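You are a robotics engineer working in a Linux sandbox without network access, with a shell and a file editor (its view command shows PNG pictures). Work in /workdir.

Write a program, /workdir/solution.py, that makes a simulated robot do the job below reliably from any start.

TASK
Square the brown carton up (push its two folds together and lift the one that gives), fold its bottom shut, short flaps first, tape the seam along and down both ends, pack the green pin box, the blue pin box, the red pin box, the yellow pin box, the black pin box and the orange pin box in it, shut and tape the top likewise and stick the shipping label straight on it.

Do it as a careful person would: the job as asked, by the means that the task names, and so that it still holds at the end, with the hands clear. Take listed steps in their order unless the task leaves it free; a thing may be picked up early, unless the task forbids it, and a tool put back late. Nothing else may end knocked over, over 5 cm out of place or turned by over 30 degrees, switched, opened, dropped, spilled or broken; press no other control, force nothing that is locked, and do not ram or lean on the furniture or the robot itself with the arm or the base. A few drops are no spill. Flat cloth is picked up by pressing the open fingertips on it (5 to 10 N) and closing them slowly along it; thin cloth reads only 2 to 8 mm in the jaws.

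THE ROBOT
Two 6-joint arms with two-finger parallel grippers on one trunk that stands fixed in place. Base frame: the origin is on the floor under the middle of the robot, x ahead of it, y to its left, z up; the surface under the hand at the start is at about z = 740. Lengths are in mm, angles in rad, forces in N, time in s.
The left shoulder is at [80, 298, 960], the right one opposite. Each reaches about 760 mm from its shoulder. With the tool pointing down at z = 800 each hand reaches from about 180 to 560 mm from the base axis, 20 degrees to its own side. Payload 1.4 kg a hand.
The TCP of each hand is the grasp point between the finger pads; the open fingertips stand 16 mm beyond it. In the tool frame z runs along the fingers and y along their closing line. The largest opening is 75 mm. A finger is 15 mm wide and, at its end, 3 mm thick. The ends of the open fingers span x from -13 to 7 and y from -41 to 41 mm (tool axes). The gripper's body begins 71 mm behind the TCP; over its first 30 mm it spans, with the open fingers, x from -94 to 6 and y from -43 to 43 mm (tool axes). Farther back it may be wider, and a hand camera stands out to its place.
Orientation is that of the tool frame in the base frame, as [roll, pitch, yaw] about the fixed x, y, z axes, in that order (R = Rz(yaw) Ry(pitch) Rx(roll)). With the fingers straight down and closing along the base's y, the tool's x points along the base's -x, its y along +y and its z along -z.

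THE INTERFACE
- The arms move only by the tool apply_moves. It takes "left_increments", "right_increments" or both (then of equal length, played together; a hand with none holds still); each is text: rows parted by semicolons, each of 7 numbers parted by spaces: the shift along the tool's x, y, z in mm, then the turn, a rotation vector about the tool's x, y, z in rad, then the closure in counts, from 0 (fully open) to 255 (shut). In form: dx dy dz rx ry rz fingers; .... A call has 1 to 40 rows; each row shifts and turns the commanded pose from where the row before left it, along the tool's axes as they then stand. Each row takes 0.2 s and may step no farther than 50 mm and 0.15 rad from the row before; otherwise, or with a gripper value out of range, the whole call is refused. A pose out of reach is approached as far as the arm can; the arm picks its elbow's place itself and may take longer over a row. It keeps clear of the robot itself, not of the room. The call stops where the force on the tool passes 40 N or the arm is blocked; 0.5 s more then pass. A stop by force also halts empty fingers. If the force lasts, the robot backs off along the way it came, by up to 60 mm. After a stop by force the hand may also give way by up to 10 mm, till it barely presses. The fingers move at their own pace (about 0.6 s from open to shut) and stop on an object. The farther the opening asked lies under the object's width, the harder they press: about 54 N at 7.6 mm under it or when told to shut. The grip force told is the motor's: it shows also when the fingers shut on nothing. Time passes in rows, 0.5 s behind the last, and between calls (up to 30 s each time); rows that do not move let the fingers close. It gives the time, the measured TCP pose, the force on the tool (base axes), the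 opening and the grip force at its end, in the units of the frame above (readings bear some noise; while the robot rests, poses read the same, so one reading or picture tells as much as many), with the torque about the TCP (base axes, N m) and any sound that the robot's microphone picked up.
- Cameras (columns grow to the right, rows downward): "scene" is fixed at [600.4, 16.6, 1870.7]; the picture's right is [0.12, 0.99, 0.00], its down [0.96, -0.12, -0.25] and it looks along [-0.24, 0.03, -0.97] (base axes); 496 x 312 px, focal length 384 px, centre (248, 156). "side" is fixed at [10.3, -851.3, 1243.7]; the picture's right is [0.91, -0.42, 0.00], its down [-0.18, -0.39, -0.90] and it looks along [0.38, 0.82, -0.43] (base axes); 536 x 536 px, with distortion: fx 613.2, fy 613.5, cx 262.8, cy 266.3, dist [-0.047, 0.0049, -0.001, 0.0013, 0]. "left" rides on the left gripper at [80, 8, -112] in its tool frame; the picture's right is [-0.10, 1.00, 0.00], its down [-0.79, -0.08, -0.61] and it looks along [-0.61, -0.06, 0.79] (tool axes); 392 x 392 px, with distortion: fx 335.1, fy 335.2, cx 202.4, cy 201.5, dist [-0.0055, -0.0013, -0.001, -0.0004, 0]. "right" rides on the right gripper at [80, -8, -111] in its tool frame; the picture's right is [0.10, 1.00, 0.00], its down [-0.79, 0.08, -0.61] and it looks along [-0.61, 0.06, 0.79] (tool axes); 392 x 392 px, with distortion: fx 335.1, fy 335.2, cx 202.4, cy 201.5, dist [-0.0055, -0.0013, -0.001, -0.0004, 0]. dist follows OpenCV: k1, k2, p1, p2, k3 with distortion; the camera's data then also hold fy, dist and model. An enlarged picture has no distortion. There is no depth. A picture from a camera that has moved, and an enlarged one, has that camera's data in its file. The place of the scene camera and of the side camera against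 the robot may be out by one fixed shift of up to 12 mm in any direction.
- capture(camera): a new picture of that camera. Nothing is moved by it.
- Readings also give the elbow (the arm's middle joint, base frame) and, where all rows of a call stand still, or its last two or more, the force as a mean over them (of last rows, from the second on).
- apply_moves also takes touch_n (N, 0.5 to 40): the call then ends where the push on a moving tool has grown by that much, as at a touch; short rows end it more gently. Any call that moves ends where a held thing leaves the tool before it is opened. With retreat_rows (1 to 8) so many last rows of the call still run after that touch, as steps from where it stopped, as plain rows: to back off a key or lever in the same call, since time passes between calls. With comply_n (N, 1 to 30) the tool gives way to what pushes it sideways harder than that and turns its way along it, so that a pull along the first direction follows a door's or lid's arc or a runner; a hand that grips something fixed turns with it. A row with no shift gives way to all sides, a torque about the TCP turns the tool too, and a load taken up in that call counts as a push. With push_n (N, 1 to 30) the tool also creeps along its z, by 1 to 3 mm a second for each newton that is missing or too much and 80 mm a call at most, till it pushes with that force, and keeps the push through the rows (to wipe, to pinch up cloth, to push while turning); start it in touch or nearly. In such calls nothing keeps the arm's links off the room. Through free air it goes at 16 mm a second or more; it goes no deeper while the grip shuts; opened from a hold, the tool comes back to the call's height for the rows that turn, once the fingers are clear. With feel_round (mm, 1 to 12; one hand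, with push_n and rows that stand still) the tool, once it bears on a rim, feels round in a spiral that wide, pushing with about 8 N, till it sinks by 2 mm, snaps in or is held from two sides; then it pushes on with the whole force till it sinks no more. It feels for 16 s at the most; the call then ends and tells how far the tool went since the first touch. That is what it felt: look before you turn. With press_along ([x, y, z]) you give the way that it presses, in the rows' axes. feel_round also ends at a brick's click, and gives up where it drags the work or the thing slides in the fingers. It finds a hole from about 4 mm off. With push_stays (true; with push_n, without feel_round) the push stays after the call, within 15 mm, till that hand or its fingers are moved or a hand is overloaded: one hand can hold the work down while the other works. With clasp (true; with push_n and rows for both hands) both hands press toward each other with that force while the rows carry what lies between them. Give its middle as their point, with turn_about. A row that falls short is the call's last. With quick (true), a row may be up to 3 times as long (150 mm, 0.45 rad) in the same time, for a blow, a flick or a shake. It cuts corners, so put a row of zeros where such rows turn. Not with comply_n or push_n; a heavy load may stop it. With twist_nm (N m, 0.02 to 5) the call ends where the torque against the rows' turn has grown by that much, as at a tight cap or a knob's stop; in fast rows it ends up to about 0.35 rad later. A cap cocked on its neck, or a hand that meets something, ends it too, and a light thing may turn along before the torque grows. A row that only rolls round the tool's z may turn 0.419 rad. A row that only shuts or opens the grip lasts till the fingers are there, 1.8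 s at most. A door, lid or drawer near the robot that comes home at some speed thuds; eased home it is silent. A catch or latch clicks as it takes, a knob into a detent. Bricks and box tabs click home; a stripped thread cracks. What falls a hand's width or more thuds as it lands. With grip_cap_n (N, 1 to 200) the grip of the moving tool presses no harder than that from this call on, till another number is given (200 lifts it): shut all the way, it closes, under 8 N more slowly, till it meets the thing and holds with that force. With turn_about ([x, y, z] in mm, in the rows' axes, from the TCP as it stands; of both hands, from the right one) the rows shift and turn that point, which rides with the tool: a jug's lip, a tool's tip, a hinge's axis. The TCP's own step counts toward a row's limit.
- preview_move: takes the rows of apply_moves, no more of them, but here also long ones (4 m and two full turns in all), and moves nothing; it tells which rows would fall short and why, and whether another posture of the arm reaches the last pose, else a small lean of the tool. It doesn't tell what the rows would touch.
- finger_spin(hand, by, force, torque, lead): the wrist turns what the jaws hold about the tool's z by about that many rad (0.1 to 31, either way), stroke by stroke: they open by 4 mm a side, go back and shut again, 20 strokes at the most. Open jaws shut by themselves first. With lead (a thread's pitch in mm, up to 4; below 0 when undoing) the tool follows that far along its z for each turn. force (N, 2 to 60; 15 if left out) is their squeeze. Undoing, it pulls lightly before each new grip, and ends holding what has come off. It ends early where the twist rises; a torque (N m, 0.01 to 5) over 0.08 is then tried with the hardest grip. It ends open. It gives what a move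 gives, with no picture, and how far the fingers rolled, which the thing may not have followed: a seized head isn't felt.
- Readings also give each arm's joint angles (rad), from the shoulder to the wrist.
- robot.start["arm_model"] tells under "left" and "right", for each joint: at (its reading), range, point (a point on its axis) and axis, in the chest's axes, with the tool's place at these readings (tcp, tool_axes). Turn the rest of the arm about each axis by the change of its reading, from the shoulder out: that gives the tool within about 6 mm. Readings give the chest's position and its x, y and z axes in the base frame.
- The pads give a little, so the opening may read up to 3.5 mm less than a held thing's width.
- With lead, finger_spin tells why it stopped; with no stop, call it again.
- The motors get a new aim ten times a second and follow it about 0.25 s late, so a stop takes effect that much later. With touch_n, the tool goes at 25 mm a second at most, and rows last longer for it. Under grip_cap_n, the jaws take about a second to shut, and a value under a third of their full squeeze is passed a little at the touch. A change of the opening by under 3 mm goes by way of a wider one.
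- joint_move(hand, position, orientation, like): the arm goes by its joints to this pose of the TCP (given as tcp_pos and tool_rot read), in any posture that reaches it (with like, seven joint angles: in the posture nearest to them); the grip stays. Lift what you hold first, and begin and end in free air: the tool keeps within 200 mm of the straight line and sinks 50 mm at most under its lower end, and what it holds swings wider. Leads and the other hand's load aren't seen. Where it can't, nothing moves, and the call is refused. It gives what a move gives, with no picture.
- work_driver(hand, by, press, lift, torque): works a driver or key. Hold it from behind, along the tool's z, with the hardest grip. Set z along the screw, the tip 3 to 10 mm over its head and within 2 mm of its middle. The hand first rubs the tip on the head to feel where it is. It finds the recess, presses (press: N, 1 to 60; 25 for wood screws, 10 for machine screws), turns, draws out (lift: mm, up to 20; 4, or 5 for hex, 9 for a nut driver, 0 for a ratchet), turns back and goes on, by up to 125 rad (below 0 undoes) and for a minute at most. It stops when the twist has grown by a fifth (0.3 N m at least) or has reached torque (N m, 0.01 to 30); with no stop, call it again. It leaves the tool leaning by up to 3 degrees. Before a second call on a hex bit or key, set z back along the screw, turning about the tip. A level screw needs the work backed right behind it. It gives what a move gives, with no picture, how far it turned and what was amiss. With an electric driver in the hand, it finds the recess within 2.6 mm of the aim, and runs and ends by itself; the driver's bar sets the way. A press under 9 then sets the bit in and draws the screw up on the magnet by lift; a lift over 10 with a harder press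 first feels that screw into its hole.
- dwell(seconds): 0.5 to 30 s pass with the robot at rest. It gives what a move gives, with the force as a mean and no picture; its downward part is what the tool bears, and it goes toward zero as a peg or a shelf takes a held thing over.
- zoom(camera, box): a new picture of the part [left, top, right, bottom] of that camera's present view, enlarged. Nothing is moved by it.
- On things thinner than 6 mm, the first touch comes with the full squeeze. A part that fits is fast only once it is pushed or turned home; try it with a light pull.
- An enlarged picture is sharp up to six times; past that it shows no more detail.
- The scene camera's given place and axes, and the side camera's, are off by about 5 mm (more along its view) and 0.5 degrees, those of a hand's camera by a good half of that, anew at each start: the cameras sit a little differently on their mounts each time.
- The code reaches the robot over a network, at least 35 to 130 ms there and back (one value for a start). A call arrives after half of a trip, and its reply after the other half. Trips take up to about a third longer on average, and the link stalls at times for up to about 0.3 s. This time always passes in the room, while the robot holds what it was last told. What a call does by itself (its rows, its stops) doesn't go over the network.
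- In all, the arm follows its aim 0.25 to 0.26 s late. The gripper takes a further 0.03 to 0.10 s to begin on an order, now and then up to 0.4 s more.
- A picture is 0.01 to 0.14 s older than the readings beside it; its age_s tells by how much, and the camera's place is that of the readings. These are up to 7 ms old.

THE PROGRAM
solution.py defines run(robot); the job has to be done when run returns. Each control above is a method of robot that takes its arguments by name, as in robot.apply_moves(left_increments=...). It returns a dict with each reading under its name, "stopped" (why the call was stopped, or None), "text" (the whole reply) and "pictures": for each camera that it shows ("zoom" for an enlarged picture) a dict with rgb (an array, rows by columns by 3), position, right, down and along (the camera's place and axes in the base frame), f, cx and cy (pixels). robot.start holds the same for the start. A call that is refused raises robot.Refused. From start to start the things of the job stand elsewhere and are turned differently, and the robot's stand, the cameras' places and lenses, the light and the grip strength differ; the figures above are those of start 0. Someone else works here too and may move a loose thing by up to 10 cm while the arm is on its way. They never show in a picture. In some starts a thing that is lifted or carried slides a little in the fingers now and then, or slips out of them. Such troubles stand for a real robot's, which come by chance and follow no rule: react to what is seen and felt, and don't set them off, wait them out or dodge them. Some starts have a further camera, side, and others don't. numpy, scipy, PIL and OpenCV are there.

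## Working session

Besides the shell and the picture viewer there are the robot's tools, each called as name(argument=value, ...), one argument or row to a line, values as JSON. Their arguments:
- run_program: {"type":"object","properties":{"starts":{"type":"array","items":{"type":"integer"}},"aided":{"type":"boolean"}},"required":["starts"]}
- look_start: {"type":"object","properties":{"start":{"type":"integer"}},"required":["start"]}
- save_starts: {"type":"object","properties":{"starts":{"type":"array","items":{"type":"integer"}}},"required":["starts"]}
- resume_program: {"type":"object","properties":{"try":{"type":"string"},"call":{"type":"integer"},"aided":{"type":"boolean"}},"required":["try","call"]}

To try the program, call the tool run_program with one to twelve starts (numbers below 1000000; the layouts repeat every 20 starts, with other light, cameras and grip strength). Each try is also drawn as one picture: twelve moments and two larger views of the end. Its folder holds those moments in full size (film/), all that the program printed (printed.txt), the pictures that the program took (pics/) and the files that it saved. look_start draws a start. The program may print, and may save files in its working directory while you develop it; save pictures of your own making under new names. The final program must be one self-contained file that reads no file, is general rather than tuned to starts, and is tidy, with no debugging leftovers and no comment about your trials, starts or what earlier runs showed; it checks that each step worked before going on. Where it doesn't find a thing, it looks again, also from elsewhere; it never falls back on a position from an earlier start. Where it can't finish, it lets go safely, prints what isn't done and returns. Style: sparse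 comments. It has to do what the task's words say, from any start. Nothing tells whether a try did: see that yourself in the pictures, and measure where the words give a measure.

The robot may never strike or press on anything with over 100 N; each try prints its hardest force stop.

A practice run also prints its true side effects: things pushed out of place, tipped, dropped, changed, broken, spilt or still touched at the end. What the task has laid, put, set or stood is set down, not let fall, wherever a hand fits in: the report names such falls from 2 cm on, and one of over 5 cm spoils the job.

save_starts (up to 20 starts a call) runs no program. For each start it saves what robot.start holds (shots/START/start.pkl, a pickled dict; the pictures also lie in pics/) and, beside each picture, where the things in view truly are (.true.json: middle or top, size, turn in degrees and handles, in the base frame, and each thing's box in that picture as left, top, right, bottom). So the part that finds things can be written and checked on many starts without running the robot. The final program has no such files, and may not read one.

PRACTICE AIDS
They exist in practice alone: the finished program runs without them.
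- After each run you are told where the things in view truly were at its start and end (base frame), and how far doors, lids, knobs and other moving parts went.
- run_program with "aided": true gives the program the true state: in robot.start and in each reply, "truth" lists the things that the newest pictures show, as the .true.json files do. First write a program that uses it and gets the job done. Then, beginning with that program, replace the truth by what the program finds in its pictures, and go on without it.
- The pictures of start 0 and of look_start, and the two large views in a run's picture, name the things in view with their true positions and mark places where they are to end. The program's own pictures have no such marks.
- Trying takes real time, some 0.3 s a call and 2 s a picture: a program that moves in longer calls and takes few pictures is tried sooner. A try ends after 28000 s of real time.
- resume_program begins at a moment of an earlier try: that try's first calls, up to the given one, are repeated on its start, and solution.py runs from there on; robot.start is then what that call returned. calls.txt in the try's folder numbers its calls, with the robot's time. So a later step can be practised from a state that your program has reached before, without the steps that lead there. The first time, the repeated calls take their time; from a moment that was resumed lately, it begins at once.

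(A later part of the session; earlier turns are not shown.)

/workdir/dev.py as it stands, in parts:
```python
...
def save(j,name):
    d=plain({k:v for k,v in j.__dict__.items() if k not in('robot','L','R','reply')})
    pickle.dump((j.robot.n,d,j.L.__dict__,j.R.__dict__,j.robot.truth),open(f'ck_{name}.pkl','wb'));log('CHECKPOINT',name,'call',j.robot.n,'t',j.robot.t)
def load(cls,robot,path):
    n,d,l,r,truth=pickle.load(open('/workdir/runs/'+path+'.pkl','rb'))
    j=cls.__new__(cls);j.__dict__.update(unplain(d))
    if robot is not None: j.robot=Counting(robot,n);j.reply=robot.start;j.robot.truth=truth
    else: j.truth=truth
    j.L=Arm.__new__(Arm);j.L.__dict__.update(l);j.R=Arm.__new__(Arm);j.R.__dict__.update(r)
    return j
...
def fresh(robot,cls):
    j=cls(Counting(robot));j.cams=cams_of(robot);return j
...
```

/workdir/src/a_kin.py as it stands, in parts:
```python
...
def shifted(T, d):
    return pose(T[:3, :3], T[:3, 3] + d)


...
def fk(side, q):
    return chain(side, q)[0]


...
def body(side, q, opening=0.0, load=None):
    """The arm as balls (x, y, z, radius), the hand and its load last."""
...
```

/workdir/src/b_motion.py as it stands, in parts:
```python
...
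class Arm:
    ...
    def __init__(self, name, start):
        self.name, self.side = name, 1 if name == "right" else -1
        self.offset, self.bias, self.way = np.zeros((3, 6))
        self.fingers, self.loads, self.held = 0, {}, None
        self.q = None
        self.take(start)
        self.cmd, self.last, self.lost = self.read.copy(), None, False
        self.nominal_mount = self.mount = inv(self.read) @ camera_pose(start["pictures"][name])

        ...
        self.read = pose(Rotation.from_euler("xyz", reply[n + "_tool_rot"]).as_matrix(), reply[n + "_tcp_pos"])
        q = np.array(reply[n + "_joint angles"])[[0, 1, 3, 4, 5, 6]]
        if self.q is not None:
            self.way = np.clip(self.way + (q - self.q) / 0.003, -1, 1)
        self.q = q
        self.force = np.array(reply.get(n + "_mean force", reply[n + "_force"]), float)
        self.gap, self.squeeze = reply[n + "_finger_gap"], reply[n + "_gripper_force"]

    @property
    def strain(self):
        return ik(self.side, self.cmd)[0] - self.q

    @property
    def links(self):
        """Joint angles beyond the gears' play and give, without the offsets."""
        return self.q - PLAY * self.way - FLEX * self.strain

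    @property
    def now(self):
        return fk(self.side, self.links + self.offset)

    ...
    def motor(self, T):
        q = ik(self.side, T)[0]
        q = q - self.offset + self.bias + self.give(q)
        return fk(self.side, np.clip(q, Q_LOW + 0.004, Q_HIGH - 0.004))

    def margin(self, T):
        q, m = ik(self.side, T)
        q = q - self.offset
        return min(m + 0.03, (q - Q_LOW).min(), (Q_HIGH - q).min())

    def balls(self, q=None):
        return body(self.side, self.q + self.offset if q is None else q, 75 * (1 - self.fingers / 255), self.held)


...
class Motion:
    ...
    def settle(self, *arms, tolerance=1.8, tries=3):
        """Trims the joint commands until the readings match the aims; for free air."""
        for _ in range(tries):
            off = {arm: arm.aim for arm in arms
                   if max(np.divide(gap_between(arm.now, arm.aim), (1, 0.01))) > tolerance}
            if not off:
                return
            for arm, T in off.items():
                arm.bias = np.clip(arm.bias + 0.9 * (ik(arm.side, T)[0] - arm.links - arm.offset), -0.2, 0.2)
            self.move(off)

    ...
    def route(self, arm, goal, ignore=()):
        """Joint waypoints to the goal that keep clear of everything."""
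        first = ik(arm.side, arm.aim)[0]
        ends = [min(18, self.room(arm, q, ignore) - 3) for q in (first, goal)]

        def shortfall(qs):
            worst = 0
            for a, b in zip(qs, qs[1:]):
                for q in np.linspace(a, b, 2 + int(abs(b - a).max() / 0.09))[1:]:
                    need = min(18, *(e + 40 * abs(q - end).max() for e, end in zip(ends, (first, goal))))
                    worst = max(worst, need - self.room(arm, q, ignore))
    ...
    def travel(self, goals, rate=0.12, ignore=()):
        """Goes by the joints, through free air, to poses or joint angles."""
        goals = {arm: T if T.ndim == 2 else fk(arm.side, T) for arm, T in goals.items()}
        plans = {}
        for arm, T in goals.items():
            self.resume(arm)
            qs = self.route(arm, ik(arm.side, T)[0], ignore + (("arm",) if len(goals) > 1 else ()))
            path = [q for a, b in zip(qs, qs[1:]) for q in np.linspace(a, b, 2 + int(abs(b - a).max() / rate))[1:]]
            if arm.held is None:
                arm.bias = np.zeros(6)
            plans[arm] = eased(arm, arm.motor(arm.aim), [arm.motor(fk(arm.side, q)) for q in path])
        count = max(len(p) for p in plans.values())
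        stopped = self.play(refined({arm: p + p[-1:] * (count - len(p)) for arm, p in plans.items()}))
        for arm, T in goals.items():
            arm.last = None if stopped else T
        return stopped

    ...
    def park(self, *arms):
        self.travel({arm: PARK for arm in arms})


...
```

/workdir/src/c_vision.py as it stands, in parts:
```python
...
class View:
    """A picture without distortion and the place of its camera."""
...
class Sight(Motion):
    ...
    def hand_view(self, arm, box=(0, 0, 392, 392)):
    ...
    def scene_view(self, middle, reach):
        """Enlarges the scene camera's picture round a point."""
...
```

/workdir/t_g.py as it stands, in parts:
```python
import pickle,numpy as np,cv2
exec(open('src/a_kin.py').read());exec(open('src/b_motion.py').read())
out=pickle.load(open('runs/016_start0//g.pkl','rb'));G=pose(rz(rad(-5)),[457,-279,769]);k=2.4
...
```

```bash
cd /workdir
cat > t_x.py <<'E'
import json,glob,numpy as np
np.set_printoptions(precision=0,suppress=True,linewidth=200)
for k in range(20):
    D={}
    for f in glob.glob(f'shots/{k}/pics/*.true.json'):
        for t in json.load(open(f))['things']:
            if 'centre' in t: D[(t['name'],tuple(t['centre']))]=t
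    g=lambda n:[np.r_[t['centre'][:2],t['yaw']].astype(int).tolist() for (m,_),t in D.items() if m==n]
    P=np.array(g('pin box'))
    print(k,'C',g('brown carton'),'gun',g('red tape gun'),'feed',g('label feeder'),'leaf',g('carton leaflet'),'pins',len(P),P[:,:2].min(0),P[:,:2].max(0),'rmax',int(np.hypot(P[:,0]-60,P[:,1]-300).max()),int(np.hypot(P[:,0]-60,P[:,1]-300).min()), set(m for m,_ in D if 'carton' not in m)-{'pin box','red tape gun','label feeder','shipping label'} or '')
E
python3 t_x.py; cat t_pin.py
```

```text
0 C [[435, 86, -84]] gun [] feed [] leaf [] pins 6 [315 262] [601 459] rmax 558 255 
1 C [[378, 80, -90]] gun [] feed [] leaf [] pins 6 [310 264] [650 435] rmax 591 252 
2 C [[334, 56, -86]] gun [] feed [] leaf [] pins 6 [234 223] [470 432] rmax 417 199 
3 C [[375, 85, -90]] gun [] feed [] leaf [] pins 6 [276 244] [534 470] rmax 474 266 
4 C [[304, -27, -82]] gun [] feed [] leaf [] pins 6 [208 188] [562 366] rmax 506 185 
5 C [[375, 85, -90]] gun [] feed [] leaf [] pins 6 [252 275] [549 489] rmax 493 212 
6 C [[339, -93, -90]] gun [] feed [] leaf [] pins 6 [225 135] [521 316] rmax 462 183 
7 C [[379, -47, -93]] gun [] feed [] leaf [] pins 6 [243 143] [588 346] rmax 534 210 
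8 C [[432, 64, -84]] gun [] feed [] leaf [] pins 6 [300 248] [602 459] rmax 556 240 
9 C [[302, 130, -90]] gun [] feed [] leaf [] pins 6 [250 287] [521 465] rmax 469 190 
10 C [] gun [] feed [] leaf [] pins 6 [227  37] [519 318] rmax 459 167 
11 C [[397, 26, -92]] gun [] feed [] leaf [] pins 6 [338 238] [574 435] rmax 516 285 
12 C [[329, 134, -94]] gun [] feed [] leaf [] pins 6 [259 302] [530 535] rmax 518 204 
13 C [[358, 127, -81]] gun [] feed [] leaf [] pins 6 [258 306] [538 463] rmax 505 198 
14 C [[325, 35, -90]] gun [] feed [] leaf [] pins 6 [234 235] [512 446] rmax 455 191 
15 C [[321, -110, -84]] gun [] feed [] leaf [] pins 6 [215 126] [545 356] rmax 502 158 
16 C [[439, 57, -100]] gun [] feed [] leaf [] pins 6 [323 270] [580 419] rmax 520 264 
17 C [] gun [] feed [] leaf [] pins 6 [384 250] [636 434] rmax 578 338 
18 C [[333, -2, -82]] gun [] feed [] leaf [] pins 6 [320 167] [649 388] rmax 591 260 
19 C [[390, 115, -81]] gun [] feed [] leaf [] pins 6 [315 307] [598 480] rmax 561 312 
import sys,itertools
exec(open('/workdir/src/a_kin.py').read())
np.set_printoptions(precision=1,suppress=True,linewidth=200)
def gun_at(p,t,lam):
    a=-(Z*np.cos(lam)+t*np.sin(lam));b=-t*np.cos(lam)+Z*np.sin(lam)
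    return pose(np.column_stack([a,b,np.cross(a,b)]),p)
def flipped(ph,a0):
    s,c=np.sin(rad(ph)),np.cos(rad(ph));return pose(axes([s,0,-c],[c,0,s]),[a0,33.3,-2])
def tip(p,z,x,back=16):
    Rm=axes(z,x);return pose(Rm,np.asarray(p,float)-back*Rm[:,2])
def balls(side,T):
    q,m=ik(side,T);T,P,W=chain(side,q)
    A=rz(side*q[0]);knee=P[2]+A@ry(q[1]+q[2]-math.pi/2)@vec(60,0,60)
    out=[]
    def seg(a,b,r,n):
        for s in np.linspace(0,1,n): out.append([*(a+(b-a)*s),r])
    seg(P[1],P[2],40,8);seg(knee,P[3],36,6);seg(P[3],P[4],42,3)
    seg(P[4],at(T,[-44,0,-90]),40,3)
    for p,r in(([-75,0,-85],42),([-15,0,-85],42),([-25,0,-50],28),([-5,0,-15],15),([40,0,-110],12),([80,0,-112],20)): out.append([*at(T,p),r])
    return np.array(out),m
GUN=np.array([[-285,33,0,18],[-255,33,0,18],[-225,33,0,18],[-195,33,0,18],[-106,58,0,58],[-60,20,0,32],[-150,30,0,32],[0,0,0,28]],float)
def gunballs(G): return np.c_[at(G,GUN[:,:3]),GUN[:,3]]
def clear(A,B): return (np.linalg.norm(A[:,None,:3]-B[None,:,:3],axis=2)-A[:,None,3]-B[None,:,3]).min()
if __name__=='__main__':
    M=pose(rz(rad(36)),[400,-45,920]);t=M[:3,1];H=flipped(20,-190)
    Lb,_=balls(-1,M@tip([60,-10,0],-Z-X*.35-Y*.35,Y))
    for s,lam in((31,27),(48,33)):
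        G=gun_at(at(M,[0,s,5]),t,rad(lam));print(s,clear(Lb,balls(1,G@H)[0]),clear(Lb,gunballs(G)))
    for top in(920,842):
      for xc in(320,400):
        for yc in(-45,-100,-150,-200):
          for yaw in(20,30,40,50,60):
            M=pose(rz(rad(yaw)),[xc,yc,top]);t=M[:3,1]
            path=[(-150,-45,12),(-125,12,14),(0,12,30),(125,12,42),(125,-50,42)]
            Gs=[gun_at(at(M,[0,s,h]),t,rad(l)) for s,h,l in path]
            RB=[balls(1,G@H) for G in Gs];mr=min(b[1] for b in RB)
            if mr<.1: print(top,xc,yc,yaw,'right',round(mr,2));continue
            RR=np.vstack([RB[3][0],RB[4][0],gunballs(Gs[3]),gunballs(Gs[4])])
            best=(-99,)
            for v,a,b,xd in itertools.product((-20,20,60,90),(0,.35,.7,1.1),(-.3,0,.4,.8),(Y,-X,unit(Y-X),unit(X+Y))):
                Lb,m=balls(-1,M@tip([60,v,0],-Z-X*a-Y*b,xd))
                if m<.15: continue
                c=clear(Lb,RR)
                if c>best[0]: best=(round(c),v,a,b,xd,round(m,2))
            print(top,xc,yc,yaw,'right',round(mr,2),best)
```

View /workdir/tmp/all_scene.png

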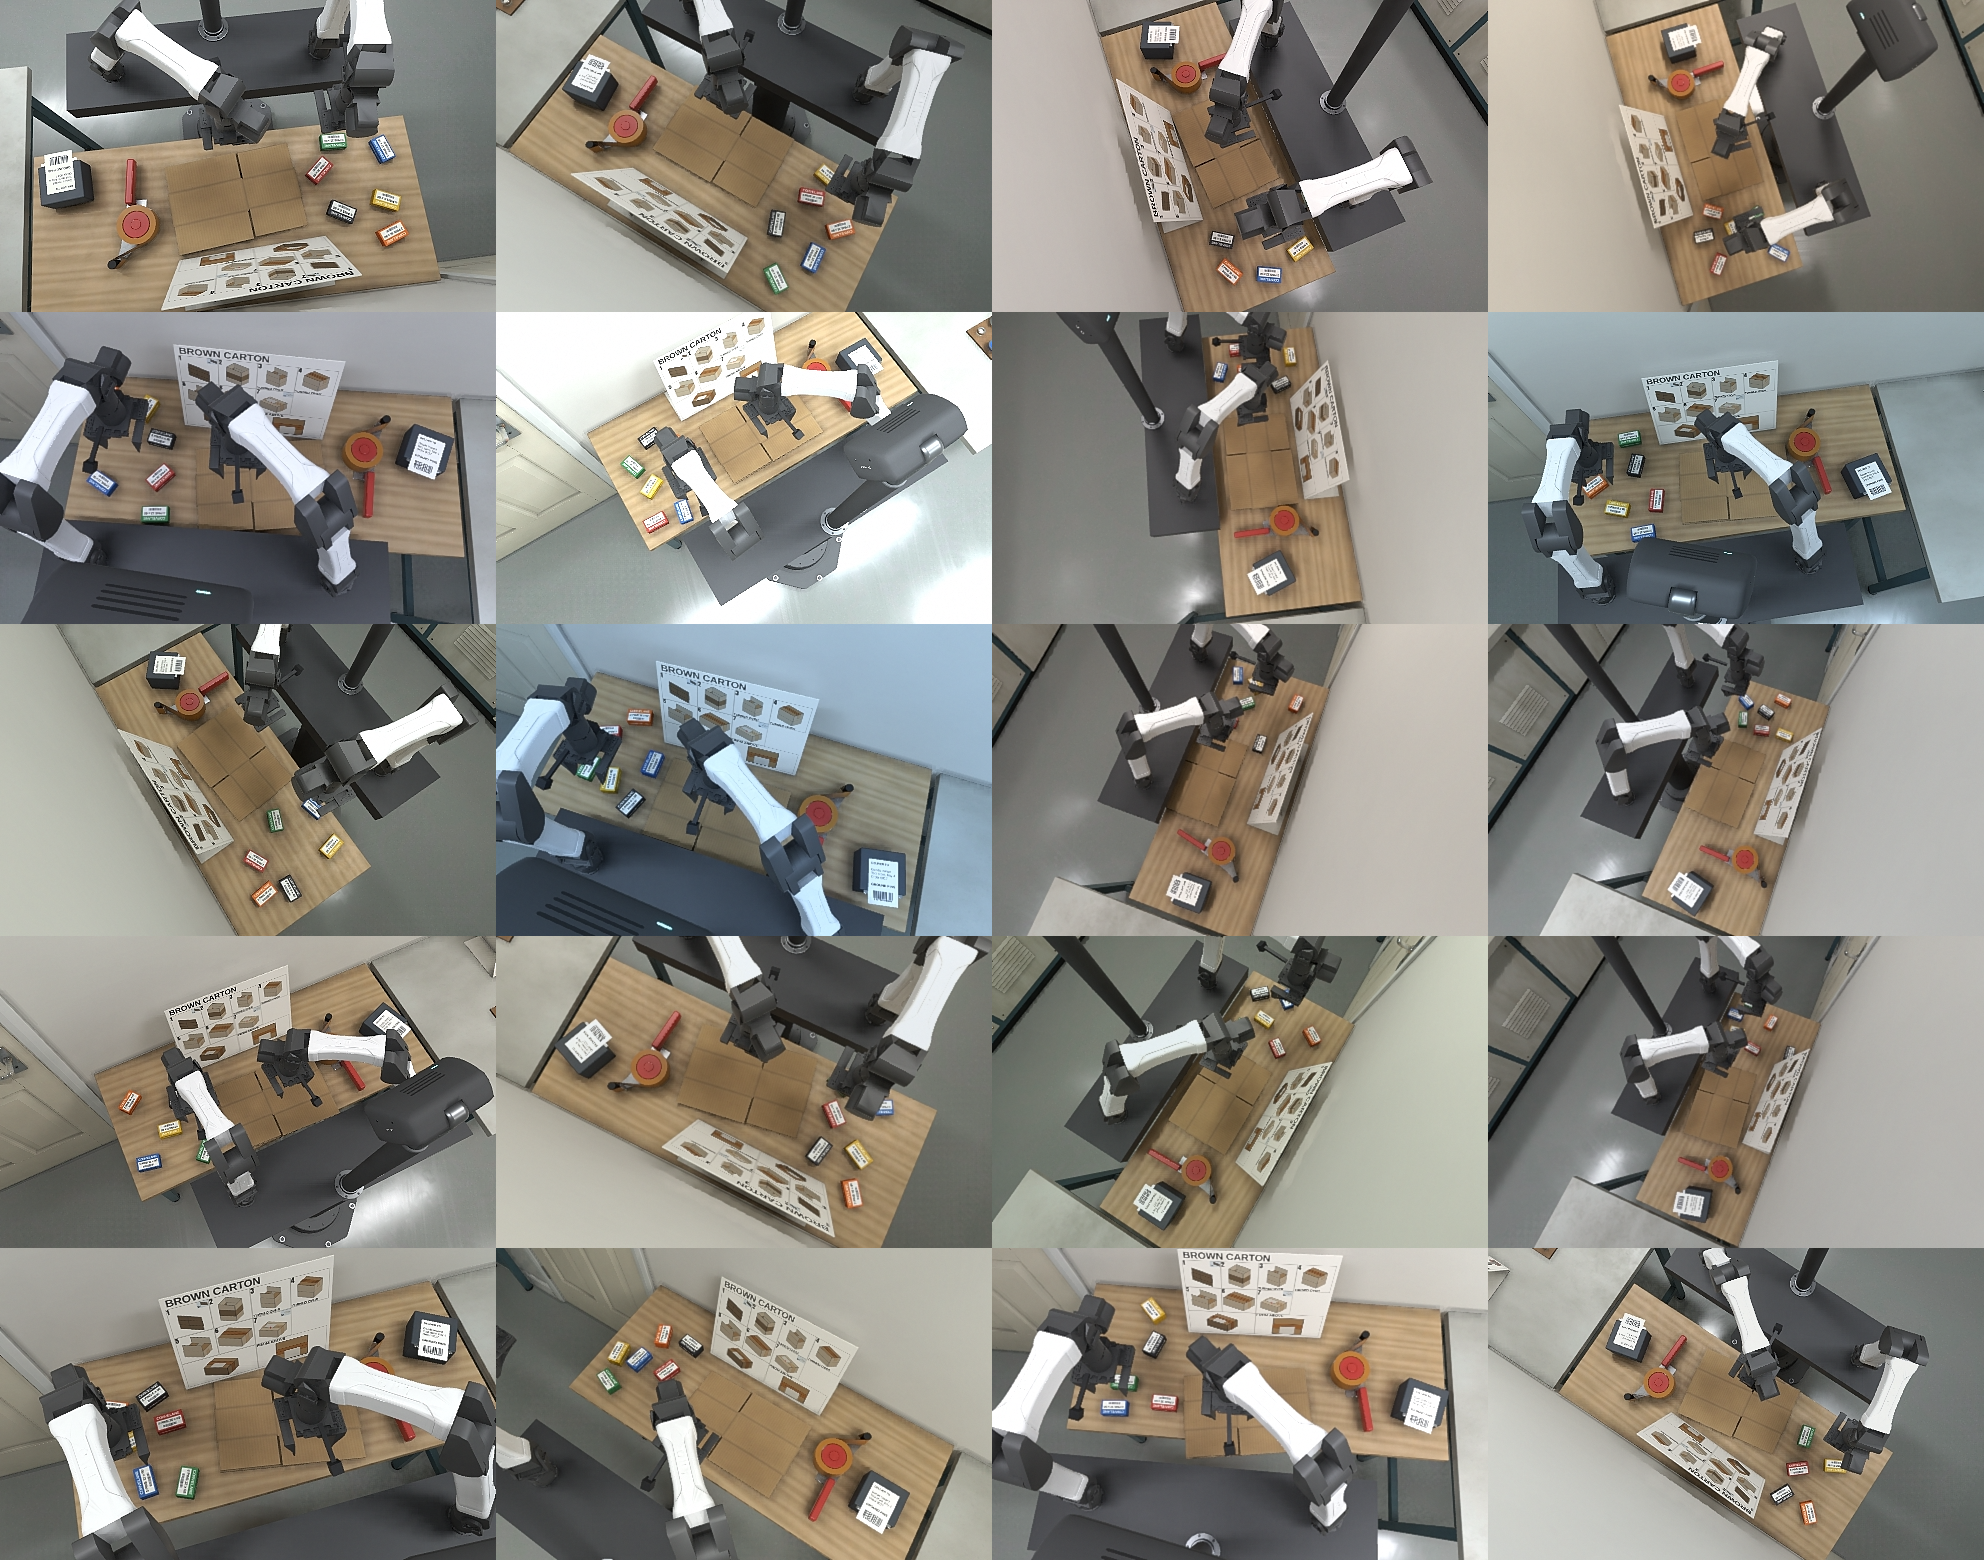

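```bash
cd /workdir && python3 - <<'E'
import re
p='src/b_motion.py';s=open(p).read()
s=s.replace("""        self.offset, self.bias, self.way = np.zeros((3, 6))
""","""        self.offset, self.bias, self.way = np.zeros((3, 6))
        self.shift = np.zeros(3)
""")
s=s.replace("""        self.cmd, self.last, self.lost = self.read.copy(), None, False
""","""        self.cmd, self.last, self.lost, self.home = self.read.copy(), None, False, self.q
""")
s=s.replace("""    @property
    def strain(self):""","""    def fk(self, q):
        return shifted(fk(self.side, q), self.shift)

    def ik(self, T):
        return ik(self.side, shifted(T, -self.shift))[0]

    @property
    def strain(self):""")
s=s.replace("return fk(self.side, self.links + self.offset)","return self.fk(self.links + self.offset)")
s=s.replace("""        q = ik(self.side, T)[0]
        q = q - self.offset + self.bias""","""        q = self.ik(T)
        q = q - self.offset + self.bias""")
s=s.replace("""        q, m = ik(self.side, T)
        q = q - self.offset""","""        q, m = ik(self.side, shifted(T, -self.shift))
        q = q - self.offset""")
s=s.replace("""        return body(self.side, self.q + self.offset if q is None else q, 75 * (1 - self.fingers / 255), self.held)""",
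"""        q = self.q + self.offset if q is None else q
        return body(self.side, q, 75 * (1 - self.fingers / 255), self.held) + np.r_[self.shift, 0]""")
s=s.replace("(ik(arm.side, T)[0] - arm.links - arm.offset)","(arm.ik(T) - arm.links - arm.offset)")
s=s.replace("first = ik(arm.side, arm.aim)[0]","first = arm.ik(arm.aim)")
s=s.replace("T if T.ndim == 2 else fk(arm.side, T)","T if T.ndim == 2 else arm.fk(T)")
s=s.replace("self.route(arm, ik(arm.side, T)[0],","self.route(arm, arm.ik(T),")
s=s.replace("[arm.motor(fk(arm.side, q)) for q in path]","[arm.motor(arm.fk(q)) for q in path]")
open(p,'w').write(s)
E
cat > solution.py <<'E'
exec(open('/workdir/dev.py').read())
def run(robot):
    j=fresh(robot,Sight);L,R=j.L,j.R
    j.park(L,R);D={}
    r=j.robot.capture(camera='scene');D['whole']=View(r['pictures']['scene'],j.scene.T)
    D['scene']=[j.scene_view(p,s) for p,s in(([430,310,760],290),([590,0,860],270),([370,-60,750],300),([400,-430,780],270))]
    D['tour']=[]
    for a,b in zip(TOUR['left'],TOUR['right']):
        j.travel({L:np.array(a),R:np.array(b)});D['tour']+=[j.hand_view(L),j.hand_view(R)]
    j.D=D;save(j,'cal')
E
```

```text
(no output)
```

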